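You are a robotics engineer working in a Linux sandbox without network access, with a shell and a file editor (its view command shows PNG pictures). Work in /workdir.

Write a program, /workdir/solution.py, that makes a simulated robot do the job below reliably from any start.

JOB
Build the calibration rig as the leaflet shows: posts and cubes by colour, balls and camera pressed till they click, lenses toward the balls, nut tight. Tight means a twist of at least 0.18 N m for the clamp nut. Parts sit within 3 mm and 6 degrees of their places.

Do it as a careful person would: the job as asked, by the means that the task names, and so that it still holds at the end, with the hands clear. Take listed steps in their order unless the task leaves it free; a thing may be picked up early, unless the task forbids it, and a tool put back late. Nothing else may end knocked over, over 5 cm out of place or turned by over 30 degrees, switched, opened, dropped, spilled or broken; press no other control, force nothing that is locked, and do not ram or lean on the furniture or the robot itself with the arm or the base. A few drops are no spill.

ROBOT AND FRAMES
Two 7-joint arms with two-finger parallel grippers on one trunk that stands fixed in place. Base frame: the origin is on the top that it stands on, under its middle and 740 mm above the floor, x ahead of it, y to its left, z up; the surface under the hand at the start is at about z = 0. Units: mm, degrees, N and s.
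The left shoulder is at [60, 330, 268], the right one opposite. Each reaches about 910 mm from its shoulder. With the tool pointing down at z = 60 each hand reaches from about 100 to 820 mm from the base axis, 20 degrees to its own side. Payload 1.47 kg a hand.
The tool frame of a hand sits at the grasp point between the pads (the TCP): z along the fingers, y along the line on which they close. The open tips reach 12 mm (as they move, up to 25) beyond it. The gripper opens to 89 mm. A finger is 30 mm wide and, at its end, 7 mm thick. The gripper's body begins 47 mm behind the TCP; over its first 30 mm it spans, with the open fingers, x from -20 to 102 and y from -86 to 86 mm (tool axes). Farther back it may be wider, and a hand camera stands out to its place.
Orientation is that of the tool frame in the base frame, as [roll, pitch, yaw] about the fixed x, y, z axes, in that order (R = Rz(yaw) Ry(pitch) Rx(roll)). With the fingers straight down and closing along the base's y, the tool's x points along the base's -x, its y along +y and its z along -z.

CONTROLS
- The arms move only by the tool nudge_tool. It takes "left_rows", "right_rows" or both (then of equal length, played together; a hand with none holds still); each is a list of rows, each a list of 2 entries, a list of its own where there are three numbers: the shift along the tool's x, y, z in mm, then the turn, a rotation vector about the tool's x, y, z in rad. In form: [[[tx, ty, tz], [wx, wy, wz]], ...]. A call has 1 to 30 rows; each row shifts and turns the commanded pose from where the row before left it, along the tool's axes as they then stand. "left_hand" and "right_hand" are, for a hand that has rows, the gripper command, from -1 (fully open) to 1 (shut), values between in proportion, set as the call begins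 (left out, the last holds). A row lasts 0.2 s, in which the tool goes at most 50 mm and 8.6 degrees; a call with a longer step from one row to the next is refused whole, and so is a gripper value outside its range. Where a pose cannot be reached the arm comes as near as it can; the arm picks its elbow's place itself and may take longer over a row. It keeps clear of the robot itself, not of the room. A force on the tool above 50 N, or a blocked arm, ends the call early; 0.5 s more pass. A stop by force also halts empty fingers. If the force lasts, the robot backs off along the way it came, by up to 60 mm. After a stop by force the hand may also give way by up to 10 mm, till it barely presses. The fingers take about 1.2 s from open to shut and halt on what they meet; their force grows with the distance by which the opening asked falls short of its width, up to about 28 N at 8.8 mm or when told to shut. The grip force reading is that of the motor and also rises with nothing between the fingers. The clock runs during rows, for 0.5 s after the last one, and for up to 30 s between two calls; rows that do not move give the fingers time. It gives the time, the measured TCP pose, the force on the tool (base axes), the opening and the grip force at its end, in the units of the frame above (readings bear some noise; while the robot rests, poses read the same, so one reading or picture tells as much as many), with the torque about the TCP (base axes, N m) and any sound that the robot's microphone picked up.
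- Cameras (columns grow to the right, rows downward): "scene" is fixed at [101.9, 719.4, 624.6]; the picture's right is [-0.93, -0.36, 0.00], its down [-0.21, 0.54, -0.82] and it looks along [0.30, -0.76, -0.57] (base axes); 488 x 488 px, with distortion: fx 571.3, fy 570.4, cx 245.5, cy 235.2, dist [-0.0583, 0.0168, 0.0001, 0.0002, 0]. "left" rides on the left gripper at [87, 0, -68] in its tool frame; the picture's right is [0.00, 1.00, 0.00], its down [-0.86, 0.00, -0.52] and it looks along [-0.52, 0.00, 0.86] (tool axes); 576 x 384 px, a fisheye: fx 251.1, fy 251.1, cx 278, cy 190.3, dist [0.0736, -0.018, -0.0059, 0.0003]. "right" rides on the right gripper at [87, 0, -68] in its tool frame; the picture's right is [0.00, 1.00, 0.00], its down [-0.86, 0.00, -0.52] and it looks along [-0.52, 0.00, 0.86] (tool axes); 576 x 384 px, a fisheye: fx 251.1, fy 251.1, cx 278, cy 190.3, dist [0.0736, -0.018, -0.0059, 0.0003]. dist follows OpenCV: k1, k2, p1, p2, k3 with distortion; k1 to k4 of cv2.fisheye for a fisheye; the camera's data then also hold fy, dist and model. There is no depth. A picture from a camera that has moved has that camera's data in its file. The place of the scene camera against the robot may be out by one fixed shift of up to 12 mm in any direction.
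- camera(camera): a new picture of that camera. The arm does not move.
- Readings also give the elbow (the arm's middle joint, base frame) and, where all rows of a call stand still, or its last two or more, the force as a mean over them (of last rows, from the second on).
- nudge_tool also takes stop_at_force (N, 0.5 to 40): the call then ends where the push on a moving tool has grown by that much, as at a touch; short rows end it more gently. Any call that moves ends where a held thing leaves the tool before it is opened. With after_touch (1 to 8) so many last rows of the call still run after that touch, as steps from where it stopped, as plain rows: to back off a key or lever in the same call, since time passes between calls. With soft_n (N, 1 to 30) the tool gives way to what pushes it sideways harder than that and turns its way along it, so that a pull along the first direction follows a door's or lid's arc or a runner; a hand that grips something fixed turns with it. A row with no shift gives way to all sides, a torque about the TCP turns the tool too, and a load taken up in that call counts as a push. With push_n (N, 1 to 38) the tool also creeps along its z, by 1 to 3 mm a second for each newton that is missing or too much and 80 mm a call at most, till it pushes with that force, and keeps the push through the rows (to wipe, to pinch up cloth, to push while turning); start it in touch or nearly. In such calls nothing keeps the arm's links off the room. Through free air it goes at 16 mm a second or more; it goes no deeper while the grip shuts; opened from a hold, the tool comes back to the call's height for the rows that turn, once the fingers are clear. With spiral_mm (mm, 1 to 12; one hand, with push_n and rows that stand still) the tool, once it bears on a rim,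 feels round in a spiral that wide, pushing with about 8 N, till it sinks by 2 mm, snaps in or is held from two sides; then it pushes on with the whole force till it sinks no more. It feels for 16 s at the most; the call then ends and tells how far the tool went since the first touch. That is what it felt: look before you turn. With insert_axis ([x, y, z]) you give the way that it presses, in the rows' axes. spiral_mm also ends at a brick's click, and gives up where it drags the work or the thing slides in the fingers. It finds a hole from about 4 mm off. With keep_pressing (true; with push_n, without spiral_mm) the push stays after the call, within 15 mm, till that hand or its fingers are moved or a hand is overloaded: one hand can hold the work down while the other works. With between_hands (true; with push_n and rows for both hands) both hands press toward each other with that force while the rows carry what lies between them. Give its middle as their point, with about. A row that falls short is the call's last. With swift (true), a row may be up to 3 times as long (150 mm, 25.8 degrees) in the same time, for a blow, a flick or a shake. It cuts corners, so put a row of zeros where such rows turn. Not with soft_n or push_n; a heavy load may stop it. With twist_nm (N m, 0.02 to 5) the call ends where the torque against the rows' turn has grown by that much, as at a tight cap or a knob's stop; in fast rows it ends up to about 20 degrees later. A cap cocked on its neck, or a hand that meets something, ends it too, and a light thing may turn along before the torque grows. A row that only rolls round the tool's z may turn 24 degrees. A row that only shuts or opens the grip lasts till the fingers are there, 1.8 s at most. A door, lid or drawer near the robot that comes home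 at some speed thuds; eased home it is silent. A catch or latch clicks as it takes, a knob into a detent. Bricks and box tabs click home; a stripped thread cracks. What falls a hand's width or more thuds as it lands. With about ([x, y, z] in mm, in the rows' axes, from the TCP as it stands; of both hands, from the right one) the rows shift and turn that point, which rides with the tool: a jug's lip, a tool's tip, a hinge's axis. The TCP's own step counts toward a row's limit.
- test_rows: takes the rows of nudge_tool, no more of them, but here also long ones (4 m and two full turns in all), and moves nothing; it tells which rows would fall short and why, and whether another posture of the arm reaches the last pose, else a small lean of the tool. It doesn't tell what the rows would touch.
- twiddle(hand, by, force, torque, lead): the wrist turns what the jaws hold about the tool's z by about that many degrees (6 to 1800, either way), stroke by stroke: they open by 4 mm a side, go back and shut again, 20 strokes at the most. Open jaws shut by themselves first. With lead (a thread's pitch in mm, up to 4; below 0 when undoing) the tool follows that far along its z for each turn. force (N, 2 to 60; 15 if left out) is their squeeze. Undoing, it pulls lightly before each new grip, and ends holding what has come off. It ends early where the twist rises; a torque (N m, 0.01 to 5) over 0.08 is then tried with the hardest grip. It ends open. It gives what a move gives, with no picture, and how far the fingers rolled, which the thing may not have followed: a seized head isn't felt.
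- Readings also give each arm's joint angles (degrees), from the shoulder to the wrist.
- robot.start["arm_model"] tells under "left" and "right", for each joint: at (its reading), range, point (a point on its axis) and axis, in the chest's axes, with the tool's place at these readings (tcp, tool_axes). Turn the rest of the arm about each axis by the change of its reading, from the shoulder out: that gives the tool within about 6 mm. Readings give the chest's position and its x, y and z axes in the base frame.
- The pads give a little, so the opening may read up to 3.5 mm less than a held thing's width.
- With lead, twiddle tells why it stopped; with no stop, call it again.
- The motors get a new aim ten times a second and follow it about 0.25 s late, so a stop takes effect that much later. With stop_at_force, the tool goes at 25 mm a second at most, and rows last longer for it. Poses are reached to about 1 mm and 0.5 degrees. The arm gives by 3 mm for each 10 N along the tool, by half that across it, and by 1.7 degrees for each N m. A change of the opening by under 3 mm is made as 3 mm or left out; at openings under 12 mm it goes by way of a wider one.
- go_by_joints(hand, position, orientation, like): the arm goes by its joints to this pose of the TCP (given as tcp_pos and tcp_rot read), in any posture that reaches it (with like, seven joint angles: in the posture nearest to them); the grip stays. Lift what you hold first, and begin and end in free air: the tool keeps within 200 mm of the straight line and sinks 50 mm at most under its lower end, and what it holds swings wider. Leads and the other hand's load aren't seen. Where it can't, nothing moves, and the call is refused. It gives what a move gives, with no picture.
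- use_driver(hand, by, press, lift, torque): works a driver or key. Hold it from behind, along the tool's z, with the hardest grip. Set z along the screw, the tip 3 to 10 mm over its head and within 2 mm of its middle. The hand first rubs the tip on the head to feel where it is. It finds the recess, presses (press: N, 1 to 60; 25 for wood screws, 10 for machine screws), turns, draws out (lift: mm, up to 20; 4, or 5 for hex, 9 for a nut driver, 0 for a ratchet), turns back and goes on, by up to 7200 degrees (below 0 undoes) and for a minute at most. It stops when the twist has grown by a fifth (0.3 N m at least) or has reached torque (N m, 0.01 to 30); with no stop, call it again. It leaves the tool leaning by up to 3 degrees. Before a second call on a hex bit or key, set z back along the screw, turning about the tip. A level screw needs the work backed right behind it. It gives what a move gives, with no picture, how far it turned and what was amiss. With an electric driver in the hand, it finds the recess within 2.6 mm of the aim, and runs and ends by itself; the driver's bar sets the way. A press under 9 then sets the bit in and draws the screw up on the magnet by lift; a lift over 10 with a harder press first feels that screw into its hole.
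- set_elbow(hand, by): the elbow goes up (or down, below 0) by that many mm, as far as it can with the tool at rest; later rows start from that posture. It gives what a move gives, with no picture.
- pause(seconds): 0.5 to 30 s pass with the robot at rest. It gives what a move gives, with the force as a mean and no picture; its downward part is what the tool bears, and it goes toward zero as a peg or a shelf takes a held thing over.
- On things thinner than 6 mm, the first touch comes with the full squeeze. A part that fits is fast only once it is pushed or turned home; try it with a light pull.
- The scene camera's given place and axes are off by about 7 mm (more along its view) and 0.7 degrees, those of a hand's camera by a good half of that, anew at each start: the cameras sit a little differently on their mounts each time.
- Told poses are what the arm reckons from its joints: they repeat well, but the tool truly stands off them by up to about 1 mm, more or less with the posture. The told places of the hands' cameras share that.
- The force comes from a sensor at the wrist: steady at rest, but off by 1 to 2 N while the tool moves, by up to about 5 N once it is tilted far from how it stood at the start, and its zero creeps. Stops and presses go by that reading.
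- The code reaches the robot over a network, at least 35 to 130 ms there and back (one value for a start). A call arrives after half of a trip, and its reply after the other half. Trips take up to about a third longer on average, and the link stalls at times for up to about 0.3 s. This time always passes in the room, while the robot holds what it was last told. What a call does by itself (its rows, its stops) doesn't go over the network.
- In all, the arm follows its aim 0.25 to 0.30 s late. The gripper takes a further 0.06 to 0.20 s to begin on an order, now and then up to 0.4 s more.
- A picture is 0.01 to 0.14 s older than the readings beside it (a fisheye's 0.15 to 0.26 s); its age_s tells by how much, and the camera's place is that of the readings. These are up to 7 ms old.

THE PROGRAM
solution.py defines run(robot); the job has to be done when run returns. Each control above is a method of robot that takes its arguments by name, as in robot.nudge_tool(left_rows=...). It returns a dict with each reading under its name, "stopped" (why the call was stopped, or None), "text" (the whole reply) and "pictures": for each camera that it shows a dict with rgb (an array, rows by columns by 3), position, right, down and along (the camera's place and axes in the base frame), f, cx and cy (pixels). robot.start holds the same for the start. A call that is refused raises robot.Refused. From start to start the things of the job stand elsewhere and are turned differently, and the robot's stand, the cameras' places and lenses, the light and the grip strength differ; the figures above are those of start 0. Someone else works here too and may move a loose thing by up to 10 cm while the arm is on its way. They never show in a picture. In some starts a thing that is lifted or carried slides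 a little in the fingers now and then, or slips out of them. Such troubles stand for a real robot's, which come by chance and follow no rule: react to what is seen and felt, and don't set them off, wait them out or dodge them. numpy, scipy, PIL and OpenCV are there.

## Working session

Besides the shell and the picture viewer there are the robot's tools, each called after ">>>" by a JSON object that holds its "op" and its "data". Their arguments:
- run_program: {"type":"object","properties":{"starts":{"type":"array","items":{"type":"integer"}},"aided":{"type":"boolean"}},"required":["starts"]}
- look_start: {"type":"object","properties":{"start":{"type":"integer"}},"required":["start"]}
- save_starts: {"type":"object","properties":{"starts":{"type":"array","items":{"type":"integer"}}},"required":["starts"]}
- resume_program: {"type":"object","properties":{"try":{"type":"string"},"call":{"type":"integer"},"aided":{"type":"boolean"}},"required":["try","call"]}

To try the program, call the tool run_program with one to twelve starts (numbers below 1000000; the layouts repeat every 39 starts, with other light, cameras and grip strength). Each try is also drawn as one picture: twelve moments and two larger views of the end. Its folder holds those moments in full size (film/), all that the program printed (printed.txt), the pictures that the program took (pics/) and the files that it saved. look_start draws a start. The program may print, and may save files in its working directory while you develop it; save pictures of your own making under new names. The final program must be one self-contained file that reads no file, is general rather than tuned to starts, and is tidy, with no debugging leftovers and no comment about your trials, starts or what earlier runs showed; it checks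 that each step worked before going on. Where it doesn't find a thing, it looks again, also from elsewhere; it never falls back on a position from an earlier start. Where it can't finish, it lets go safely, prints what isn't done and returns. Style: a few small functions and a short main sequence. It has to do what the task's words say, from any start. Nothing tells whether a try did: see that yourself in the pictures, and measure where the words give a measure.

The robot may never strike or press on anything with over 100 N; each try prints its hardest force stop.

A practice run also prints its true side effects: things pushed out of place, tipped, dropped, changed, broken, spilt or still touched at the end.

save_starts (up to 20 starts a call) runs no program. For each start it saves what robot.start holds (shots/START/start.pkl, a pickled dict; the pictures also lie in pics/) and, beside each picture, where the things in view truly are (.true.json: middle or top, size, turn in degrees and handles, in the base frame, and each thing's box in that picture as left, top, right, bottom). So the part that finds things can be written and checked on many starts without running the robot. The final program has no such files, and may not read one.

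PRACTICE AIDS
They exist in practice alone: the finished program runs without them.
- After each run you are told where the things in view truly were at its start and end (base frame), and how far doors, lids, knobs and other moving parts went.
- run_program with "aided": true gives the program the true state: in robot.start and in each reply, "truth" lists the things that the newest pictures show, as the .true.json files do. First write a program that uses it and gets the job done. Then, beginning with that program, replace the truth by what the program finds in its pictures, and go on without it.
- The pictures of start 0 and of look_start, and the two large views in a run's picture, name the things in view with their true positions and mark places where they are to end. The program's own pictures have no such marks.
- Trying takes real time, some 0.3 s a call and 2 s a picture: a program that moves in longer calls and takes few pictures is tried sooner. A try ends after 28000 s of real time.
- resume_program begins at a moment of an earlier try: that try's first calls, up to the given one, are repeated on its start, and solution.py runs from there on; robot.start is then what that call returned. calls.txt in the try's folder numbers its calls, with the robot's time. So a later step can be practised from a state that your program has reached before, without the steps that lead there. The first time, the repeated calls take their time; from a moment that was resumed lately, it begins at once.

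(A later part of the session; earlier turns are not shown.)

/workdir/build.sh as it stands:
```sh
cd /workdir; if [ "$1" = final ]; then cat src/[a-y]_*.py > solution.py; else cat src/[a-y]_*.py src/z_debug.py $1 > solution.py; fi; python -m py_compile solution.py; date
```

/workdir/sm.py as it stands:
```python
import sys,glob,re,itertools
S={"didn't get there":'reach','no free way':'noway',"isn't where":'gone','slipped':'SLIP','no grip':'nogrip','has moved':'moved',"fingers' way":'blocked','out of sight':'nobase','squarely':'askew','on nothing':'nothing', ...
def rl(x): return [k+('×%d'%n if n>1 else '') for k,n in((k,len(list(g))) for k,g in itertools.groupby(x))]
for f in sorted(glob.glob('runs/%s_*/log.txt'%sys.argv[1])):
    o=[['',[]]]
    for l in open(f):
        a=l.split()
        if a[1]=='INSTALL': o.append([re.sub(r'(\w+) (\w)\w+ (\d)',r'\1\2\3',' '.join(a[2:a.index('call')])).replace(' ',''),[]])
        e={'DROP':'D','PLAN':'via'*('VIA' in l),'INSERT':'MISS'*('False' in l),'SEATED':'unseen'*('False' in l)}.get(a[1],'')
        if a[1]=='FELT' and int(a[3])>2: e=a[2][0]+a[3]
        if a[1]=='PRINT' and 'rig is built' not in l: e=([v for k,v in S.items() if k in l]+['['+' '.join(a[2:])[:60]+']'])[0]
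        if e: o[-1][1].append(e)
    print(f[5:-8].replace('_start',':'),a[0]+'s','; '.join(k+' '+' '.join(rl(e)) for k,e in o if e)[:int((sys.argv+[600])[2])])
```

```bash
cd /workdir && cat src/f_job.py src/z_debug.py; cat sm.sh keep.sh
```

```text
# ---------------------------------------------------------------- building

# Offsets at which a ball feels for its pin, across and along the line on which the fingers close.
PROBES = sorted(((1.8 * i + 0.9 * (j % 2), 1.5 * j) for i in range(-4, 5) for j in range(-2, 3)),
                key=lambda offset: np.hypot(offset[0] / 2, offset[1]))[:25]


def choose_plan(arms, bench, kind, seat):
    return plan_move(kind, bench.loose[kind][0], bench.base @ seat, bench.without_next(kind), [arms.hand, OTHER[arms.hand]])


def pick(arms, bench, kind, plan, views):
    """Takes the part after a last look from just above it."""
    shape, grasp = kind.shape, plan.source @ plan.grip
    opening = plan.width + (PLAY if headroom(grasp, plan.width, PLAY, bench.without_next(kind), SNUG) >= 0 else LEAST_PLAY)
    change_to(arms, bench, plan.hand)
    arms.set_opening(opening)
    arms.travel(pose(z=45) @ grasp, bench.heights())
    view = arms.view(shaded=True)
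    source = fit(shape, plan.source, [view] + [other for other in views if other.camera is view.camera], (1, 1, 0.5, 0, 0, 2))
    if match(shape, source, [view], 1.5) < 0.05 and view.shows(carry(source, shape.points)).mean() > 0.7 and not bench.failed:
        raise Setback("it has moved")
    grasp = source @ plan.grip
    arms.move(pose(z=36) @ grasp)
    arms.move(grasp, stop_at_force=7)
    if arms.above(grasp) > 3:
        arms.let_go(opening)
        raise Setback("something is in the fingers' way")
    arms.settle(grasp)
    arms.set_opening(0)
    if plan.seated and arms.read("width") > 8 and not -3.5 < arms.read("width") - plan.width < 2:
        arms.let_go(opening)
        raise Setback("the fingers didn't close on it squarely")
    del bench.loose[kind][0]
    if arms.read("width") <= 8:
        arms.let_go(opening)
        raise Lost("the fingers closed on nothing", source[:3, 3])
    arms.load, arms.least_width = carry(np.linalg.inv(plan.grip), shape.points[::8]), 0.55 * arms.read("width")
    arms.move(pose(z=25) @ arms.tool(), step=8)


def check_grip(arms, kind, plan, view):
    """Corrects the plan's grip by where the part shows between the fingers; it may have slid or swung."""
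    shape, tool = kind.shape, arms.tool()
    jaw, leeway = tool[:3, 1], np.repeat([0.4, 15 / shape.radius], 3)
    held = fit(shape, tool @ np.linalg.inv(plan.grip), [view], leeway)
    pivot = min(carry(held, kind.holds), key=lambda hold: norm(hold - carry(tool, [12 * UP])[0]))
    sideways = unit(np.cross(jaw, view.eye() - pivot))
    shifts, swings = np.array(list(product(np.arange(-8, 8.1, 0.5), [0] if kind is BALL else range(-20, 21)))).T
    slid = pose(*pivot) @ motion(np.hstack([np.outer(shifts, sideways), np.outer(swings, jaw)])) @ pose(*-pivot) @ held
    merit = sum(score(shape, slid, [view], slack) for slack in (0.5, 1)) - 0.02 * abs(shifts) - 0.05 * abs(swings) ** 0.5
    held = fit(shape, slid[merit.argmax()], [view], leeway)
    plan.grip = np.linalg.inv(held) @ tool
    view.cover(shape.solids, held)


def aim(bench, kind, seat, view):
    """The seat's pose, corrected by the sight of the built part that bears it."""
    bearers = [(other, bench.base @ other.seats[index]) for other, index in bench.built
               if (other is BRACKET if kind is CAMERA else norm((other.seats[index] - seat)[:2, 3]) < 1 and kind is not NUT)]
    for other, frame in bearers[:1]:
        seen = fit(other.shape, frame, [view], (0.15, 0.15, 0.05, 0.1, 0.1, 0.4))
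        return seen @ np.linalg.inv(frame) @ bench.base @ seat
    return bench.base @ seat


def probe(arms, kind, goal):
    """Touches down at the goal and round it, for seats that sway; returns the goal at which the part sinks in, or None."""
    jaw, before, sunk = goal[:3, 1] * (1, 1, 0), goal, max(kind.depth - 2.4, 2.3)
    clear, close = pose(z=kind.depth + 6), pose(z=kind.depth + 3)
    for sideways, along in np.multiply(PROBES, 0.6 if kind is NUT else 1):
        spot = pose(*(sideways * np.cross(jaw, UP) + along * jaw)) @ goal
        arms.move(clear @ before, clear @ spot, close @ spot, step=6)
        arms.move(pose(z=sunk - 2.6) @ spot, step=0.7, stop_at_force=2 if kind is BALL else 4)
        if arms.clicked or arms.above(goal) < sunk:
            return spot
        before = spot


def sink_in(arms, kind, goal):
    """Lowers the part, feeling round if it meets a rim; True if it sinks to the goal."""
    arms.move(pose(z=-3) @ goal, step=2.5, stop_at_force=4)
    for highest in (np.inf, kind.depth - 2):
        if 3.5 < arms.above(goal) < highest:
            arms.nudge([STILL] * 2, push_n=10, spiral_mm=5, insert_axis=(-arms.tool()[2, :3]).tolist())
    return arms.above(goal) <= 3.5


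def press(arms, goal):
    """Pushes toward the goal and beyond in small steps, up to a click or a firm force."""
    for _ in range(25):
        if arms.clicked or arms.read("contact_force")[2] > 40 or arms.above(goal) < -3.5:
            break
        arms.move(pose(z=arms.above(goal) - 2.4) @ goal, step=1.3)


def press_on_top(arms, kind, frame):
    """Presses a part that has been let go with the tips of the shut fingers."""
    arms.set_opening(0)
    tips = carry(arms.tool(), fingers(0)[0].corners * (1, 0, 1))
    tip = tips[tips[:, 2] < tips[:, 2].min() + 1].mean(0)
    goal = pose(*frame[:3, 3] + kind.shape.corners[:, 2].max() * UP - tip) @ arms.tool()
    arms.move(pose(z=12) @ goal)
    arms.move(pose(z=-2) @ goal, step=1.5, stop_at_force=3)
    press(arms, goal)
    arms.move(pose(z=35) @ goal, step=15)
    if not arms.clicked:
        raise Lost("it didn't click", frame[:3, 3])


def screw_home(arms):
    """Turns the nut down till it is tight; where it binds within its first turns, turns it back and tries anew."""
    arms.load, turned = None, 0
    for _ in range(8):
        stopped = arms.call("twiddle", hand=arms.hand, by=1800, lead=1, torque=0.25)
        turned += arms.state.get("fingers rolled", 0)
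        if stopped and "torque" in stopped and turned > 4 * 360:
            return
        if stopped:
            arms.call("twiddle", hand=arms.hand, by=-180)
    raise Setback("the nut didn't come tight")


def insert(arms, kind, goal):
    """Puts the part into its seat by feel, and presses or screws it home; True if it went in."""
    arms.clicked = False
    arms.settle(pose(z=kind.depth + 6) @ goal)
    if not kind.finish:
        return sink_in(arms, kind, goal)
    spot = probe(arms, kind, goal)
    if spot is not None and kind.finish == "click":
        press(arms, spot)
    elif spot is not None:
        screw_home(arms)
    return spot is not None


def deliver(arms, bench, kind, plan, seat):
    """Carries the held part to its seat and puts it in; False if it is to be laid down and gripped anew."""
    lift = pose(z=kind.depth + 14)
    for look in range(3):
        heights = bench.heights()
        hover = arms.reach_one(lift @ placings(kind, plan, (bench.base @ seat)[None], heights), heights)
        turned = np.linalg.inv(lift @ bench.base) @ hover @ np.linalg.inv(plan.grip)
        view = arms.view(shaded=True)
        check_grip(arms, kind, plan, view)
        if kind is NUT and not coaxial(plan.grip):
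            break
        if look == 0:
            locate_base(arms, bench, [view])
        goal = aim(bench, kind, turned, view) @ plan.grip
        if norm((arms.tool() - lift @ goal)[:3, 3]) < 6 and angle(arms.tool()[:3, 2], goal[:3, 2]) < 4:
            if insert(arms, kind, goal) and (arms.clicked or kind.finish != "click" or bench.misses):
                return True
            bench.misses += 1
            arms.move(lift @ arms.tool(), step=6)
            break
    return False


def lay_down(arms, bench, kind, plan):
    """Sets the held part down as planned or on a bare place, or else where it was."""
    heights, part = bench.heights(), np.linalg.inv(plan.grip)
    choices = [plan.target[None]] * (not plan.seated) + rest_frames(kind, arms.tool() @ part, heights) + [plan.source[None]]
    with suppress(Setback):
        arms.reach_one(pose(z=30) @ np.concatenate([placings(kind, plan, frames, heights) for frames in choices]), heights)
    arms.move(pose(z=-2 - lowest(kind.shape, arms.tool() @ part)) @ arms.tool(), step=2.5, stop_at_force=3)
    bench.loose[kind].insert(0, levelled(kind, arms.tool() @ part))
    bench.upset.add(kind)
    arms.let_go(plan.width + PLAY)


def is_seated(kind, frame, views):
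    seen = fit(kind.shape, frame, views, (0.5, 0.5, 0.5, 1, 1, 1), reach=4)
    return match(kind.shape, seen, views) > LIKELY and norm(kind.shape.centre(seen) - kind.shape.centre(frame)) < 4


def confirm(arms, bench, kind, seat):
    """Makes sure that the part shows in its seat, from where the hand is or else from two sides."""
    if not is_seated(kind, bench.base @ seat, [arms.view(shaded=True)]):
        centre = kind.shape.centre(bench.base @ seat)
        views = look_at(arms, bench, centre, 160, 2)
        locate_base(arms, bench, views)
        if not is_seated(kind, bench.base @ seat, views):
            raise Lost("it didn't stay in its seat", centre)


def put_in(arms, bench, kind, plan, seat):
    """Seats the held part and returns True, or lays it down."""
    try:
        if plan.seated and deliver(arms, bench, kind, plan, seat):
            arms.let_go(plan.width + PLAY)
            if kind.finish == "click" and not arms.clicked:
                press_on_top(arms, kind, bench.base @ seat)
            elif kind.finish != "click":
                confirm(arms, bench, kind, seat)
            return True
    finally:
        if arms.load is not None:
            lay_down(arms, bench, kind, plan)


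def move_part(arms, bench, kind, seat):
    """Fetches a part and seats it, or lays it down for a better grip; True once it is seated."""
    plan = choose_plan(arms, bench, kind, seat)
    change_to(arms, bench, plan.hand if np.isfinite(plan.cost) else nearer_hand(plan.source[:3, 3]))
    views = inspect(arms, bench, kind)
    plan = choose_plan(arms, bench, kind, seat)
    if not np.isfinite(plan.cost):
        bench.loose[kind].append(bench.loose[kind].pop(0))
        raise Setback("no grip reaches it")
    with bench.trying(plan.source @ plan.grip):
        pick(arms, bench, kind, plan, views)
    with bench.trying(plan.target @ plan.grip):
        return put_in(arms, bench, kind, plan, seat)


def install(arms, bench, kind, index, attempts):
    """Tries to fill one seat, anew after each setback. A part that gave trouble in an earlier round is looked for afresh."""
    lost_at = bench.loose[kind].pop(0)[:3, 3] if attempts[0] and bench.loose[kind] else None
    for attempt in attempts:
        place, lost_at = lost_at, None
        try:
            if place is not None or not bench.loose[kind]:
                look_for(arms, bench, kind, place, attempt)
            if bench.loose[kind] and move_part(arms, bench, kind, kind.seats[index]):
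                return bench.mark_built(kind, index)
        except Lost as lost:
            print(f"{kind.name}: {lost}")
            lost_at = lost.place
        except Setback as setback:
            print(f"{kind.name}: {setback}")
    bench.loose[kind] = bench.loose[kind][1:] + bench.loose[kind][:1]


def build_step(arms, bench, kinds):
    """Fills all seats of one step of the leaflet; those that give trouble are taken up again after the others."""
    for attempts in (range(5), range(5, 10), range(10, 15)):
        for kind in kinds:
            for index in bench.missing(kind):
                install(arms, bench, kind, index, attempts)
    if any(bench.missing(kind) for kind in kinds):
        raise Setback("a part didn't go in")


def run(robot):
    arms, bench = Arms(robot), Bench()
    try:
        first_survey(arms, bench)
        for kinds in STEPS:
            build_step(arms, bench, kinds)
        print("Done: the rig is built.")
    except Setback as setback:
        print(f"Not done ({setback}):", ", ".join(kind.name for kind in ORDER if bench.missing(kind)))
    arms.move(pose(z=max(260 - arms.tool()[2, 3], 0)) @ arms.tool())


import pickle as _pk, time as _tm, builtins as _bi, traceback as _tb
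np.set_printoptions(precision=1, suppress=True, linewidth=200)
_log = open('log.txt', 'w', buffering=1); _t0 = _tm.time(); _meta = []; _G = {}
def LOG(*a): _bi.print('%4.0f' % (_tm.time() - _t0), *a, file=_log)
def desc(T): return 'None' if T is None else '%s %s' % (T[:3, 3].round(1), Rotation.from_matrix(T[:3, :3]).as_euler('ZYX', degrees=True).round(1))
class _Spy:
    def __init__(s, r): s.r, s.start, s.Refused, s.n = r, r.start, r.Refused, 0
    def __getattr__(s, name):
        def f(**k):
            s.n += 1; a = _G['arms']; h = a.hand
            l = getattr(s.r, name)(**k)
            who = '<'.join(x.name for x in _tb.extract_stack()[::-1][1:7] if x.name not in ('call', 'nudge', 'view', 'picture', 'w', 'run', '<module>'))
            if name == 'camera':
                _meta.append(dict(call=s.n, hand=h, who=who, pic={k: v for k, v in l['pictures'][h].items() if k != 'rgb'}, mount=a.cameras[h].mount.copy(), grey=a.cameras[h].grey,
                                  width=a.read('width'), tool=a.tool(), truth=l.get('truth'), note=dict(_G.get('note', {}))))
                _pk.dump(_meta, open('meta.pkl', 'wb')); LOG('  #%d PIC %d %s' % (s.n, len(_meta) - 1, who)); _G['truth'] = l.get('truth')
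            elif 'time' in l:
                txt = ' / '.join(x for x in l['text'].split('\n') if not x.startswith(('time', 'left_', 'right_', 'chest', 'left joints', 'right joints', 'stopped in', 'the commanded')))
                if name != 'pause' or txt: LOG('  #%d %s %s t%.0f' % (s.n, who, h[0], l['time']), l[h + '_tcp_pos'], l[h + '_tcp_rot'], 'F', l[h + '_contact_force'], 'w', l[h + '_width'],
                    'J', np.round(l[h + '_joint angles']).astype(int).tolist(), 'STOP ' + l['stopped'][:90] if l['stopped'] else '', txt[:260])
            return l
        return f
_ai = Arms.__init__
def _init(s, r):
    _G['arms'] = s
    for h in SHOULDER: r.start.setdefault('pictures', {}).setdefault(h, dict(rgb=np.full((384, 576, 3), 128)))
    _ai(s, _Spy(r))
def _restore(robot, blob):
    import base64
    st = _pk.loads(base64.b64decode(blob)); arms, bench = Arms(robot), Bench(); K = {k.name: k for k in ORDER}
    arms.hand = st['hand']
    for h, (g, m) in st['cams'].items(): arms.cameras[h].grey, arms.cameras[h].mount = g, m
    bench.base, bench.leaflet, bench.fixtures = st['base'], st['leaflet'], [Solid(c) for c in st['fix']]
    bench.wall = st.get('wall', bench.leaflet @ BEHIND_EASEL)
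    bench.loose = {K[k]: v for k, v in st['loose'].items()}; bench.built = [(K[k], i) for k, i in st['built']]
    return arms, bench
import warnings; warnings.filterwarnings('ignore', 'Gimbal')
Arms.__init__ = _init
def print(*a):
    LOG('PRINT', *a)
    if 'done' in str(a[0]).lower(): _bi.print(*a)
_NM = {'mast': 'camera mast', 'orange cube': 'orange tag cube', 'green cube': 'green tag cube', 'ball': 'marker ball', 'bracket': 'camera bracket', 'nut': 'clamp nut', 'camera': 'stereo camera'}
def _tr(kind, T):
    c = carry(T, kind.shape.corners); c = (c.min(0) + c.max(0)) / 2
    t = [t for t in _G.get('truth') or [] if t['name'] == _NM.get(kind.name, kind.name) and norm(c - t['centre']) < 25]
    return 'truth-est %s yaw %s tilt %s' % (t[0]['centre'] - c, t[0]['yaw'], t[0]['tilt']) if t else ''
def _wrap(name, before=None, after=None):
    f = globals()[name]
    def w(*a, **k):
        b = before(*a, **k) if before else None
        r = f(*a, **k)
        if after: after(r, b, *a, **k)
        return r
    globals()[name] = w
_ev = []
def _note(what, **k): _ev.append(dict(what=what, pic=len(_meta) - 1, **k)); _pk.dump(_ev, open('ev.pkl', 'wb'))
def _state(arms, bench): return dict(base=bench.base, leaflet=bench.leaflet, wall=bench.wall, fix=[s.corners for s in bench.fixtures], loose={k.name: list(v) for k, v in bench.loose.items()},
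    built=[(k.name, i) for k, i in bench.built], hand=arms.hand, cams={h: (c.grey, c.mount) for h, c in arms.cameras.items()}, call=arms.robot.n)
_wrap('calibrate', None, lambda r, b, bench, v: LOG('CAL', desc(bench.base), 'mount', desc(v[0].camera.mount), ['%.2f' % match(BASE, bench.base, [x]) for x in v[:3]]))
_wrap('find_parts', None, lambda r, b, kind, rests, spots, views, *a: LOG('FIND', kind.name, len(spots), ['%s %.2f' % (kind.shape.centre(f).astype(int), match(kind.shape, f, views)) for f in r[:9]]))
_wrap('install', lambda arms, bench, kind, i, att: (_G.update(bench=bench), LOG('INSTALL', kind.name, i, 'call', arms.robot.n, 'MB', __import__('resource').getrusage(0).ru_maxrss // 1024, 'cpu %.0f' % _tm.process_time()), _note('install', kind=kind.name, index=i, state=_state(arms, bench))))
_wrap('inspect', None, lambda r, b, arms, bench, kind: (LOG('SEEN', kind.name, desc(bench.loose[kind][0]), '%.2f' % match(kind.shape, bench.loose[kind][0], r), _tr(kind, bench.loose[kind][0])), _note('seen', kind=kind.name, frame=bench.loose[kind][0], state=_state(arms, bench))))
_wrap('pick', lambda arms, bench, kind, p, v: LOG('PLAN', kind.name, p.hand, 'seated' if p.seated else 'VIA ' + desc(p.target), 'cost %.1f w %.1f' % (p.cost, p.width), 'tilts %.0f %.0f' % (angle((p.source @ p.grip)[:3, 2], -UP), angle((p.target @ p.grip)[:3, 2], -UP)), 'hold', carry(np.linalg.inv(p.grip), kind.holds)[0]))
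def _cg(r, g, arms, kind, p, view):
    a, b = np.linalg.inv(g), np.linalg.inv(p.grip); T = arms.tool(); view = View(view.picture, view.camera, arms.read('width'), True)
    LOG('GRIP', kind.name, 'foot', (b - a)[:3, 3], 'rot', Rotation.from_matrix((b @ g)[:3, :3]).as_rotvec(degrees=True), '%.2f->%.2f' % (match(kind.shape, T @ a, [view], .5), match(kind.shape, T @ b, [view], .5)), _tr(kind, T @ b))
    _note('grip', kind=kind.name, before=T @ a, frame=T @ b)
_wrap('check_grip', lambda arms, kind, p, view: p.grip, _cg)
_wrap('locate_base', lambda arms, bench, v: bench.base, lambda r, b, arms, bench, v: LOG('BASE moved', (bench.base - b)[:2, 3], desc(bench.base), '%.2f' % match(BASE, bench.base, v)))
_wrap('aim', None, lambda r, b, bench, kind, seat, view: (LOG('AIM', desc(np.linalg.inv(bench.base @ seat) @ r)), _note('aim', kind=kind.name, frame=r, base=bench.base)))
_wrap('probe', lambda arms, k, goal: arms.robot.n, lambda r, b, arms, k, goal: LOG('FELT probes', (arms.robot.n - b) // 2, None if r is None else np.round(PROBES[(arms.robot.n - b) // 2 - 1], 1), 'h %.1f' % arms.above(goal)))
_wrap('sink_in', lambda arms, kind, goal: arms.robot.n, lambda r, b, arms, kind, goal: arms.robot.n - b > 1 and LOG('FELT spirals', arms.robot.n - b - 1, 'h %.1f' % arms.above(goal)))
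_wrap('press_on_top', None, lambda r, b, arms, *a: LOG('PRINT pressed on top', arms.clicked))
_wrap('insert', None, lambda r, b, arms, kind, goal: LOG('INSERT', kind.name, r, 'off(tool axes)', goal[:3, :3].T @ (arms.tool() - goal)[:3, 3], 'dz %.1f' % (arms.tool() - goal)[2, 3], 'F', arms.read('contact_force'), 'click' * arms.clicked))
def _is(r, b, kind, frame, views):
    seen = fit(kind.shape, frame, views, (0.5, 0.5, 0.5, 1, 1, 1), reach=4); _note('seated', kind=kind.name, frame=seen, ok=r)
    LOG('SEATED', kind.name, r, kind.shape.centre(seen) - kind.shape.centre(frame), '%.1f deg' % angle(seen[:3, :3].T, frame[:3, :3].T).max(), '%.2f' % match(kind.shape, seen, views), _tr(kind, frame))
_wrap('is_seated', None, _is)
_wrap('leads', lambda arms, bench, *a: (len(_meta), _state(arms, bench)), lambda r, b, arms, bench, kind, place, att: _note('look_for', kind=kind.name, first=b[0], place=place, state=b[1], frame=(r + [None])[0]))
_wrap('measure', None, lambda r, b, kind, centre, views, upset: _note('measure', kind=kind.name, centre=centre, n=len(views), upset=bool(upset), state=_state(_G['arms'], _G['bench']), frame=r))
python sm.py "$@"
for d in runs/$1_*; do [ -d $d/pics ] && mv $d/pics $d/mypics; done; true
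```

```bash
cd /workdir && sh build.sh && cp -r src src_bak028 && df -h . | tail -1 && free -m | head -2
```

```text
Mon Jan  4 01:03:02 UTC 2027
/dev/vda        252G  3.6G   78G   5% /
               total        used        free      shared  buff/cache   available
Mem:            3984         366        3308          13         549        3618
```

>>> {"op": "run_program", "data": {"starts": [24,27,30,12,26,31,32,33,34,36], "aided": true}}

```text
start 24: the program ran to its end; ended at 1602 s after 788 calls; force stops 0; side effects: none; picture: runs/028_start24/film.png
truly, at the start (base frame, mm): rig base middle [277.0, -141.0, 17.0], turned 0.0 degrees; red post middle [392.0, -442.0, 29.0], turned -90.0 degrees; yellow post middle [392.0, -338.0, 39.0], turned -90.0 degrees; blue post middle [448.0, -390.0, 49.0], turned -90.0 degrees; red post middle [392.0, -390.0, 29.0], turned -90.0 degrees; blue post middle [448.0, -442.0, 49.0], turned -90.0 degrees; yellow post middle [448.0, -338.0, 39.0], turned -90.0 degrees; green tag cube middle [160.0, 25.0, 17.0], turned -53.0 degrees; orange tag cube middle [236.0, 130.0, 17.0], turned -66.0 degrees; camera mast middle [460.0, 70.0, 66.0], turned -90.0 degrees; camera bracket middle [445.0, 223.0, 9.0], turned 71.0 degrees; marker ball middle [334.0, -268.0, 11.0], turned -23.0 degrees; marker ball middle [152.0, -274.0, 11.0], turned 84.0 degrees; marker ball middle [116.0, -466.0, 11.0], turned -64.0 degrees; marker ball middle [328.0, -338.0, 19.0], turned -90.0 degrees; marker ball middle [328.0, -390.0, 19.0], turned -90.0 degrees
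truly, at the end (base frame, mm): rig base middle [277.0, -141.0, 17.0], turned 0.0 degrees; red post middle [390.0, -100.0, 38.0], turned -94.0 degrees; yellow post middle [252.0, -84.0, 48.0], turned -143.0 degrees; blue post middle [322.0, -83.0, 58.0], turned -145.0 degrees; red post middle [253.0, -200.0, 38.0], turned -129.0 degrees; blue post middle [390.0, -180.0, 58.0], turned -49.0 degrees; yellow post middle [323.0, -199.0, 48.0], turned -177.0 degrees; green tag cube middle [187.0, -197.0, 29.0], turned -90.0 degrees; orange tag cube middle [187.0, -86.0, 29.0], turned 0.0 degrees; camera mast middle [170.0, -142.0, 75.0], turned 0.0 degrees; camera bracket middle [193.0, -141.0, 123.0], turned 0.0 degrees; marker ball middle [390.0, -100.0, 73.0], turned 0.0 degrees; marker ball middle [253.0, -200.0, 73.0], turned -148.0 degrees; marker ball middle [252.0, -84.0, 93.0], turned -151.0 degrees; marker ball middle [323.0, -199.0, 93.0], turned -167.0 degrees; marker ball middle [390.0, -180.0, 113.0], turned -161.0 degrees
Done: the rig is built.

start 27: the program ran to its end; ended at 2010 s after 1003 calls; force stops 0; side effects: none; picture: runs/028_start27/film.png
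truly, at the start (base frame, mm): rig base middle [234.0, 63.0, 17.0], turned 81.0 degrees; red post middle [392.0, -242.0, 29.0], turned -90.0 degrees; yellow post middle [392.0, -138.0, 39.0], turned -90.0 degrees; blue post middle [448.0, -190.0, 49.0], turned -90.0 degrees; red post middle [392.0, -190.0, 29.0], turned -90.0 degrees; blue post middle [448.0, -242.0, 49.0], turned -90.0 degrees; yellow post middle [448.0, -138.0, 39.0], turned -90.0 degrees; green tag cube middle [375.0, 169.0, 17.0], turned 101.0 degrees; orange tag cube middle [217.0, 350.0, 17.0], turned 3.0 degrees; camera mast middle [460.0, 270.0, 66.0], turned -90.0 degrees; camera bracket middle [452.0, 67.0, 9.0], turned -82.0 degrees; marker ball middle [272.0, -138.0, 19.0], turned -90.0 degrees; marker ball middle [149.0, -175.0, 11.0], turned -44.0 degrees; marker ball middle [180.0, -304.0, 11.0], turned -28.0 degrees; marker ball middle [328.0, -138.0, 19.0], turned -90.0 degrees; marker ball middle [328.0, -190.0, 19.0], turned -90.0 degrees
truly, at the end (base frame, mm): rig base middle [234.0, 63.0, 17.0], turned 81.0 degrees; red post middle [287.0, 30.0, 38.0], turned 55.0 degrees; yellow post middle [172.0, 48.0, 48.0], turned -1.0 degrees; blue post middle [290.0, 169.0, 58.0], turned -20.0 degrees; red post middle [212.0, 181.0, 38.0], turned -41.0 degrees; blue post middle [183.0, 116.0, 58.0], turned 21.0 degrees; yellow post middle [298.0, 99.0, 48.0], turned -12.0 degrees; green tag cube middle [276.0, -35.0, 29.0], turned 171.0 degrees; orange tag cube middle [165.0, -17.0, 29.0], turned 171.0 degrees; camera mast middle [217.0, -42.0, 75.0], turned 171.0 degrees; camera bracket middle [221.0, -20.0, 123.0], turned 81.0 degrees; marker ball middle [172.0, 48.0, 93.0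], turned -107.0 degrees; marker ball middle [287.0, 30.0, 73.0], turned -114.0 degrees; marker ball middle [298.0, 99.0, 93.0], turned -105.0 degrees; marker ball middle [290.0, 169.0, 113.0], turned -61.0 degrees; marker ball middle [212.0, 181.0, 73.0], turned -123.0 degrees
Done: the rig is built.

start 30: the program ran to its end; ended at 1531 s after 788 calls; force stops 0; side effects: none; picture: runs/028_start30/film.png
truly, at the start (base frame, mm): rig base middle [363.0, 49.0, 17.0], turned -81.0 degrees; red post middle [392.0, -242.0, 29.0], turned -90.0 degrees; yellow post middle [392.0, -138.0, 39.0], turned -90.0 degrees; blue post middle [448.0, -190.0, 49.0], turned -90.0 degrees; red post middle [392.0, -190.0, 29.0], turned -90.0 degrees; blue post middle [448.0, -242.0, 49.0], turned -90.0 degrees; yellow post middle [448.0, -138.0, 39.0], turned -90.0 degrees; green tag cube middle [166.0, 270.0, 17.0], turned -15.0 degrees; orange tag cube middle [330.0, 325.0, 17.0], turned 42.0 degrees; camera mast middle [460.0, 270.0, 66.0], turned -90.0 degrees; camera bracket middle [201.0, 93.0, 9.0], turned -39.0 degrees; marker ball middle [172.0, -53.0, 11.0], turned -103.0 degrees; marker ball middle [292.0, -301.0, 11.0], turned 87.0 degrees; marker ball middle [134.0, -167.0, 11.0], turned -31.0 degrees; marker ball middle [328.0, -138.0, 19.0], turned -90.0 degrees; marker ball middle [328.0, -190.0, 19.0], turned -90.0 degrees
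truly, at the end (base frame, mm): rig base middle [363.0, 49.0, 17.0], turned -81.0 degrees; red post middle [302.0, 65.0, 38.0], turned 44.0 degrees; yellow post middle [416.0, 83.0, 48.0], turned 11.0 degrees; blue post middle [341.0, -69.0, 58.0], turned 3.0 degrees; red post middle [421.0, -56.0, 38.0], turned -47.0 degrees; blue post middle [428.0, 14.0, 58.0], turned 42.0 degrees; yellow post middle [313.0, -4.0, 48.0], turned 8.0 degrees; green tag cube middle [293.0, 129.0, 29.0], turned -171.0 degrees; orange tag cube middle [404.0, 147.0, 29.0], turned 9.0 degrees; camera mast middle [346.0, 154.0, 75.0], turned -171.0 degrees; camera bracket middle [350.0, 132.0, 123.0], turned -81.0 degrees; marker ball middle [421.0, -56.0, 73.0], turned -155.0 degrees; marker ball middle [302.0, 65.0, 73.0], turned -141.0 degrees; marker ball middle [341.0, -69.0, 113.0], turned -158.0 degrees; marker ball middle [416.0, 83.0, 93.0], turned -143.0 degrees; marker ball middle [313.0, -4.0, 93.0], turned -75.0 degrees
Done: the rig is built.

start 12: the program ran to its end; ended at 1599 s after 844 calls; force stops 0; side effects: none; picture: runs/028_start12/film.png
truly, at the start (base frame, mm): rig base middle [325.0, 20.0, 17.0], turned -90.0 degrees; red post middle [342.0, -292.0, 29.0], turned -90.0 degrees; yellow post middle [342.0, -188.0, 39.0], turned -90.0 degrees; blue post middle [398.0, -240.0, 49.0], turned -90.0 degrees; red post middle [342.0, -240.0, 29.0], turned -90.0 degrees; blue post middle [398.0, -292.0, 49.0], turned -90.0 degrees; yellow post middle [398.0, -188.0, 39.0], turned -90.0 degrees; green tag cube middle [163.0, 127.0, 17.0], turned 37.0 degrees; orange tag cube middle [254.0, 259.0, 17.0], turned 1.0 degrees; camera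 mast middle [410.0, 220.0, 66.0], turned -90.0 degrees; camera bracket middle [353.0, 317.0, 9.0], turned 19.0 degrees; marker ball middle [189.0, -110.0, 11.0], turned -173.0 degrees; marker ball middle [89.0, -101.0, 11.0], turned 39.0 degrees; marker ball middle [107.0, -245.0, 11.0], turned 139.0 degrees; marker ball middle [165.0, -24.0, 11.0], turned -137.0 degrees; marker ball middle [278.0, -240.0, 19.0], turned -90.0 degrees
truly, at the end (base frame, mm): rig base middle [325.0, 20.0, 17.0], turned -90.0 degrees; red post middle [267.0, 45.0, 38.0], turned 35.0 degrees; yellow post middle [267.0, -25.0, 48.0], turned -78.0 degrees; blue post middle [285.0, -93.0, 58.0], turned -45.0 degrees; red post middle [365.0, -93.0, 38.0], turned -6.0 degrees; blue post middle [383.0, -25.0, 58.0], turned -133.0 degrees; yellow post middle [383.0, 45.0, 48.0], turned -131.0 degrees; green tag cube middle [269.0, 110.0, 29.0], turned 0.0 degrees; orange tag cube middle [381.0, 110.0, 29.0], turned 0.0 degrees; camera mast middle [325.0, 127.0, 75.0], turned -90.0 degrees; camera bracket middle [325.0, 104.0, 123.0], turned -90.0 degrees; marker ball middle [267.0, -25.0, 93.0], turned 92.0 degrees; marker ball middle [383.0, -25.0, 113.0], turned -60.0 degrees; marker ball middle [285.0, -93.0, 113.0], turned -164.0 degrees; marker ball middle [365.0, -93.0, 73.0], turned -166.0 degrees; marker ball middle [383.0, 45.0, 93.0], turned -65.0 degrees
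Done: the rig is built.

start 26: the program ran to its end; ended at 2131 s after 1089 calls; force stops 0; side effects: none; picture: runs/028_start26/film.png
truly, at the start (base frame, mm): rig base middle [393.0, -35.0, 17.0], turned -82.0 degrees; red post middle [392.0, -342.0, 29.0], turned -90.0 degrees; yellow post middle [392.0, -238.0, 39.0], turned -90.0 degrees; blue post middle [448.0, -290.0, 49.0], turned -90.0 degrees; red post middle [392.0, -290.0, 29.0], turned -90.0 degrees; blue post middle [448.0, -342.0, 49.0], turned -90.0 degrees; yellow post middle [448.0, -238.0, 39.0], turned -90.0 degrees; orange tag cube middle [168.0, 202.0, 17.0], turned 79.0 degrees; camera mast middle [460.0, 170.0, 66.0], turned -90.0 degrees; camera bracket middle [353.0, 252.0, 9.0], turned 84.0 degrees; marker ball middle [254.0, -47.0, 11.0], turned 32.0 degrees; marker ball middle [217.0, -236.0, 11.0], turned 84.0 degrees; marker ball middle [167.0, -250.0, 11.0], turned -50.0 degrees; marker ball middle [331.0, -213.0, 13.0], turned -173.0 degrees; marker ball middle [328.0, -290.0, 19.0], turned -90.0 degrees; marker ball middle [322.0, -374.0, 11.0], turned -113.0 degrees
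truly, at the end (base frame, mm): rig base middle [394.0, -35.0, 17.0], turned -82.0 degrees; red post middle [332.0, -19.0, 38.0], turned -41.0 degrees; yellow post middle [343.0, -88.0, 48.0], turned -68.0 degrees; blue post middle [457.0, -72.0, 58.0], turned 50.0 degrees; red post middle [449.0, -141.0, 38.0], turned 2.0 degrees; blue post middle [370.0, -153.0, 58.0], turned -61.0 degrees; yellow post middle [447.0, -2.0, 48.0], turned -23.0 degrees; green tag cube middle [325.0, 46.0, 29.0], turned -82.0 degrees; orange tag cube middle [436.0, 61.0, 29.0], turned 8.0 degrees; camera mast middle [379.0, 71.0, 75.0], turned -82.0 degrees; camera bracket middle [382.0, 48.0, 123.0], turned -82.0 degrees; marker ball middle [449.0, -141.0, 73.0], turned -153.0 degrees; marker ball middle [332.0, -19.0, 73.0], turned 68.0 degrees; marker ball middle [343.0, -88.0, 93.0], turned 156.0 degrees; marker ball middle [370.0, -153.0, 113.0], turned 68.0 degrees; marker ball middle [457.0, -72.0, 113.0], turned -64.0 degrees
Done: the rig is built.

start 31: the program ran to its end; ended at 1695 s after 872 calls; force stops 0; side effects: none; picture: runs/028_start31/film.png
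truly, at the start (base frame, mm): rig base middle [357.0, -44.0, 17.0], turned 154.0 degrees; red post middle [392.0, -342.0, 29.0], turned -90.0 degrees; yellow post middle [392.0, -238.0, 39.0], turned -90.0 degrees; blue post middle [448.0, -290.0, 49.0], turned -90.0 degrees; red post middle [392.0, -290.0, 29.0], turned -90.0 degrees; blue post middle [448.0, -342.0, 49.0], turned -90.0 degrees; yellow post middle [448.0, -238.0, 39.0], turned -90.0 degrees; green tag cube middle [272.0, 125.0, 17.0], turned -92.0 degrees; orange tag cube middle [151.0, 249.0, 17.0], turned 170.0 degrees; camera mast middle [460.0, 170.0, 66.0], turned -90.0 degrees; camera bracket middle [448.0, 272.0, 9.0], turned 60.0 degrees; marker ball middle [237.0, -248.0, 11.0], turned 77.0 degrees; marker ball middle [193.0, -224.0, 11.0], turned 88.0 degrees; marker ball middle [228.0, -371.0, 11.0], turned -56.0 degrees; marker ball middle [328.0, -238.0, 19.0], turned -90.0 degrees; marker ball middle [328.0, -290.0, 19.0], turned -90.0 degrees
truly, at the end (base frame, mm): rig base middle [357.0, -44.0, 17.0], turned 154.0 degrees; red post middle [405.0, -3.0, 38.0], turned -154.0 degrees; yellow post middle [354.0, -107.0, 48.0], turned 39.0 degrees; blue post middle [274.0, 42.0, 58.0], turned 8.0 degrees; red post middle [238.0, -29.0, 38.0], turned -53.0 degrees; blue post middle [291.0, -75.0, 58.0], turned -88.0 degrees; green tag cube middle [462.0, -34.0, 29.0], turned -26.0 degrees; orange tag cube middle [413.0, -133.0, 29.0], turned 64.0 degrees; camera mast middle [453.0, -91.0, 75.0], turned -116.0 degrees; camera bracket middle [433.0, -81.0, 123.0], turned 153.0 degrees; marker ball middle [405.0, -3.0, 73.0], turned -44.0 degrees; marker ball middle [238.0, -29.0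, 73.0], turned 49.0 degrees; marker ball middle [343.0, 28.0, 93.0], turned -161.0 degrees; marker ball middle [354.0, -107.0, 93.0], turned -119.0 degrees; marker ball middle [291.0, -75.0, 113.0], turned -109.0 degrees; marker ball middle [274.0, 42.0, 113.0], turned 95.0 degrees
Done: the rig is built.

start 32: the program ran to its end; ended at 1853 s after 928 calls; force stops 0; side effects: none; picture: runs/028_start32/film.png
truly, at the start (base frame, mm): rig base middle [314.0, 9.0, 17.0], turned -30.0 degrees; red post middle [392.0, -292.0, 29.0], turned -90.0 degrees; yellow post middle [392.0, -188.0, 39.0], turned -90.0 degrees; blue post middle [448.0, -240.0, 49.0], turned -90.0 degrees; red post middle [392.0, -240.0, 29.0], turned -90.0 degrees; blue post middle [448.0, -292.0, 49.0], turned -90.0 degrees; yellow post middle [448.0, -188.0, 39.0], turned -90.0 degrees; green tag cube middle [180.0, 196.0, 17.0], turned 11.0 degrees; orange tag cube middle [186.0, 309.0, 17.0], turned -161.0 degrees; camera mast middle [460.0, 220.0, 66.0], turned -90.0 degrees; camera bracket middle [354.0, 390.0, 9.0], turned 101.0 degrees; marker ball middle [162.0, -162.0, 11.0], turned -8.0 degrees; marker ball middle [244.0, -269.0, 12.0], turned -104.0 degrees; marker ball middle [370.0, -418.0, 11.0], turned 72.0 degrees; marker ball middle [359.0, -186.0, 11.0], turned -147.0 degrees; marker ball middle [328.0, -240.0, 19.0], turned -90.0 degrees
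truly, at the end (base frame, mm): rig base middle [314.0, 9.0, 17.0], turned -30.0 degrees; red post middle [263.0, -28.0, 38.0], turned -24.0 degrees; yellow post middle [322.0, 72.0, 48.0], turned -141.0 degrees; blue post middle [392.0, -82.0, 58.0], turned -120.0 degrees; red post middle [432.0, -13.0, 38.0], turned -56.0 degrees; blue post middle [382.0, 37.0, 58.0], turned -124.0 degrees; yellow post middle [323.0, -64.0, 48.0], turned -61.0 degrees; green tag cube middle [208.0, 6.0, 29.0], turned -120.0 degrees; orange tag cube middle [264.0, 103.0, 29.0], turned 150.0 degrees; camera mast middle [222.0, 63.0, 75.0], turned -120.0 degrees; camera bracket middle [241.0, 51.0, 123.0], turned -31.0 degrees; marker ball middle [323.0, -64.0, 93.0], turned 81.0 degrees; marker ball middle [392.0, -82.0, 113.0], turned -148.0 degrees; marker ball middle [322.0, 72.0, 93.0], turned -133.0 degrees; marker ball middle [432.0, -13.0, 73.0], turned -30.0 degrees; marker ball middle [382.0, 37.0, 113.0], turned -128.0 degrees
Done: the rig is built.

start 33: the program ran to its end; ended at 1832 s after 910 calls; force stops 0; side effects: none; picture: runs/028_start33/film.png
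truly, at the start (base frame, mm): rig base middle [284.0, 124.0, 17.0], turned -84.0 degrees; red post middle [292.0, -192.0, 29.0], turned -90.0 degrees; yellow post middle [292.0, -88.0, 39.0], turned -90.0 degrees; blue post middle [348.0, -140.0, 49.0], turned -90.0 degrees; red post middle [292.0, -140.0, 29.0], turned -90.0 degrees; blue post middle [348.0, -192.0, 49.0], turned -90.0 degrees; yellow post middle [348.0, -88.0, 39.0], turned -90.0 degrees; green tag cube middle [68.0, 119.0, 17.0], turned -137.0 degrees; orange tag cube middle [189.0, 308.0, 17.0], turned -133.0 degrees; camera mast middle [360.0, 320.0, 66.0], turned -90.0 degrees; camera bracket middle [491.0, 385.0, 9.0], turned 5.0 degrees; marker ball middle [151.0, 94.0, 11.0], turned -14.0 degrees; marker ball middle [147.0, -29.0, 11.0], turned -35.0 degrees; marker ball middle [46.0, -152.0, 11.0], turned -155.0 degrees; marker ball middle [212.0, -57.0, 12.0], turned 141.0 degrees; marker ball middle [228.0, -140.0, 19.0], turned -90.0 degrees
truly, at the end (base frame, mm): rig base middle [284.0, 124.0, 17.0], turned -84.0 degrees; red post middle [336.0, 16.0, 38.0], turned -76.0 degrees; yellow post middle [339.0, 155.0, 48.0], turned -159.0 degrees; blue post middle [346.0, 86.0, 58.0], turned -61.0 degrees; red post middle [223.0, 143.0, 38.0], turned -73.0 degrees; blue post middle [257.0, 8.0, 58.0], turned -72.0 degrees; yellow post middle [231.0, 73.0, 48.0], turned -67.0 degrees; green tag cube middle [218.0, 207.0, 29.0], turned -174.0 degrees; orange tag cube middle [330.0, 219.0, 29.0], turned 96.0 degrees; camera mast middle [272.0, 230.0, 75.0], turned -84.0 degrees; camera bracket middle [275.0, 208.0, 123.0], turned -84.0 degrees; marker ball middle [336.0, 16.0,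 73.0], turned 172.0 degrees; marker ball middle [223.0, 143.0, 73.0], turned 158.0 degrees; marker ball middle [257.0, 8.0, 113.0], turned 165.0 degrees; marker ball middle [231.0, 73.0, 93.0], turned -180.0 degrees; marker ball middle [339.0, 155.0, 93.0], turned -98.0 degrees
Done: the rig is built.

start 34: the program ran to its end; ended at 1818 s after 927 calls; force stops 0; side effects: none; picture: runs/028_start34/film.png
truly, at the start (base frame, mm): rig base middle [336.0, 87.0, 17.0], turned 165.0 degrees; red post middle [392.0, -192.0, 29.0], turned -90.0 degrees; yellow post middle [392.0, -88.0, 39.0], turned -90.0 degrees; blue post middle [448.0, -140.0, 49.0], turned -90.0 degrees; red post middle [392.0, -140.0, 29.0], turned -90.0 degrees; blue post middle [448.0, -192.0, 49.0], turned -90.0 degrees; yellow post middle [448.0, -88.0, 39.0], turned -90.0 degrees; green tag cube middle [307.0, 256.0, 17.0], turned -152.0 degrees; orange tag cube middle [137.0, 218.0, 17.0], turned 108.0 degrees; camera mast middle [460.0, 320.0, 66.0], turned -90.0 degrees; camera bracket middle [320.0, 465.0, 9.0], turned 153.0 degrees; marker ball middle [228.0, -84.0, 11.0], turned -2.0 degrees; marker ball middle [134.0, -117.0, 11.0], turned -61.0 degrees; marker ball middle [287.0, -263.0, 11.0], turned -178.0 degrees; marker ball middle [328.0, -88.0, 19.0], turned -90.0 degrees; marker ball middle [356.0, -175.0, 11.0], turned 3.0 degrees
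truly, at the end (base frame, mm): rig base middle [336.0, 88.0, 17.0], turned 165.0 degrees; red post middle [375.0, 137.0, 38.0], turned -31.0 degrees; yellow post middle [345.0, 25.0, 48.0], turned 27.0 degrees; blue post middle [278.0, 43.0, 58.0], turned -94.0 degrees; red post middle [216.0, 78.0, 38.0], turned 34.0 degrees; blue post middle [237.0, 156.0, 58.0], turned -73.0 degrees; yellow post middle [308.0, 156.0, 48.0], turned -92.0 degrees; green tag cube middle [438.0, 118.0, 29.0], turned -105.0 degrees; orange tag cube middle [408.0, 10.0, 29.0], turned 75.0 degrees; camera mast middle [439.0, 60.0, 75.0], turned -105.0 degrees; camera bracket middle [417.0, 66.0, 123.0], turned 165.0 degrees; marker ball middle [216.0, 78.0, 73.0], turned 135.0 degrees; marker ball middle [345.0, 25.0, 93.0], turned -165.0 degrees; marker ball middle [375.0, 137.0, 73.0], turned -33.0 degrees; marker ball middle [237.0, 156.0, 113.0], turned -93.0 degrees; marker ball middle [308.0, 156.0, 93.0], turned -149.0 degrees
Done: the rig is built.

start 36: the program ran to its end; ended at 1596 s after 853 calls; force stops 0; side effects: none; picture: runs/028_start36/film.png
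truly, at the start (base frame, mm): rig base middle [325.0, -60.0, 17.0], turned 6.0 degrees; red post middle [342.0, -292.0, 29.0], turned -90.0 degrees; yellow post middle [342.0, -188.0, 39.0], turned -90.0 degrees; blue post middle [398.0, -240.0, 49.0], turned -90.0 degrees; red post middle [342.0, -240.0, 29.0], turned -90.0 degrees; blue post middle [398.0, -292.0, 49.0], turned -90.0 degrees; yellow post middle [398.0, -188.0, 39.0], turned -90.0 degrees; orange tag cube middle [179.0, 270.0, 17.0], turned -78.0 degrees; camera mast middle [410.0, 220.0, 66.0], turned -90.0 degrees; camera bracket middle [416.0, 123.0, 9.0], turned 144.0 degrees; marker ball middle [225.0, -429.0, 11.0], turned 156.0 degrees; marker ball middle [278.0, -188.0, 19.0], turned -90.0 degrees; marker ball middle [278.0, -240.0, 19.0], turned -90.0 degrees; marker ball middle [383.0, -383.0, 11.0], turned 169.0 degrees; clamp nut middle [331.0, 140.0, 9.0], turned -145.0 degrees; stereo camera middle [270.0, 287.0, 15.0], turned 23.0 degrees
truly, at the end (base frame, mm): rig base middle [325.0, -60.0, 17.0], turned 6.0 degrees; red post middle [305.0, -120.0, 38.0], turned -108.0 degrees; yellow post middle [294.0, -5.0, 48.0], turned -132.0 degrees; blue post middle [441.0, -89.0, 58.0], turned -146.0 degrees; red post middle [433.0, -9.0, 38.0], turned -128.0 degrees; blue post middle [364.0, 2.0, 58.0], turned -103.0 degrees; yellow post middle [375.0, -114.0, 48.0], turned 175.0 degrees; green tag cube middle [241.0, -125.0, 29.0], turned 5.0 degrees; orange tag cube middle [230.0, -14.0, 29.0], turned -84.0 degrees; camera mast middle [219.0, -71.0, 75.0], turned -174.0 degrees; camera bracket middle [241.0, -68.0, 123.0], turned 6.0 degrees; marker ball middle [364.0, 2.0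, 113.0], turned -115.0 degrees; marker ball middle [441.0, -89.0, 113.0], turned 65.0 degrees; marker ball middle [294.0, -5.0, 93.0], turned -70.0 degrees; marker ball middle [433.0, -9.0, 73.0], turned -16.0 degrees; marker ball middle [305.0, -120.0, 73.0], turned -13.0 degrees
Done: the rig is built.
```

```bash
cd /workdir; sh keep.sh 028; sh sm.sh 028
```

```text
028:12 1981s ball4 via p3; ball5 nogrip; nut0 via p3
028:24 2005s greenc0 SLIP; ball1 reach
028:26 2488s ball0 p23; ball2 via SLIP via p23; ball3 via; ball5 via
028:27 2297s orangec0 via; ball1 via; ball3 via; ball5 gone; camera0 p3
028:30 1899s ball5 via; camera0 via
028:31 2055s greenc0 moved gone; ball0 p7; ball3 via; ball5 via; camera0 p3
028:32 2179s ball0 via; ball3 via; ball5 via
028:33 2183s ball3 via moved via SLIP via; ball5 via; nut0 via
028:34 2144s ball0 via; ball2 via; ball3 via; ball5 gone; camera0 p3
028:36 1961s bluep0 SLIP; ball4 via
```

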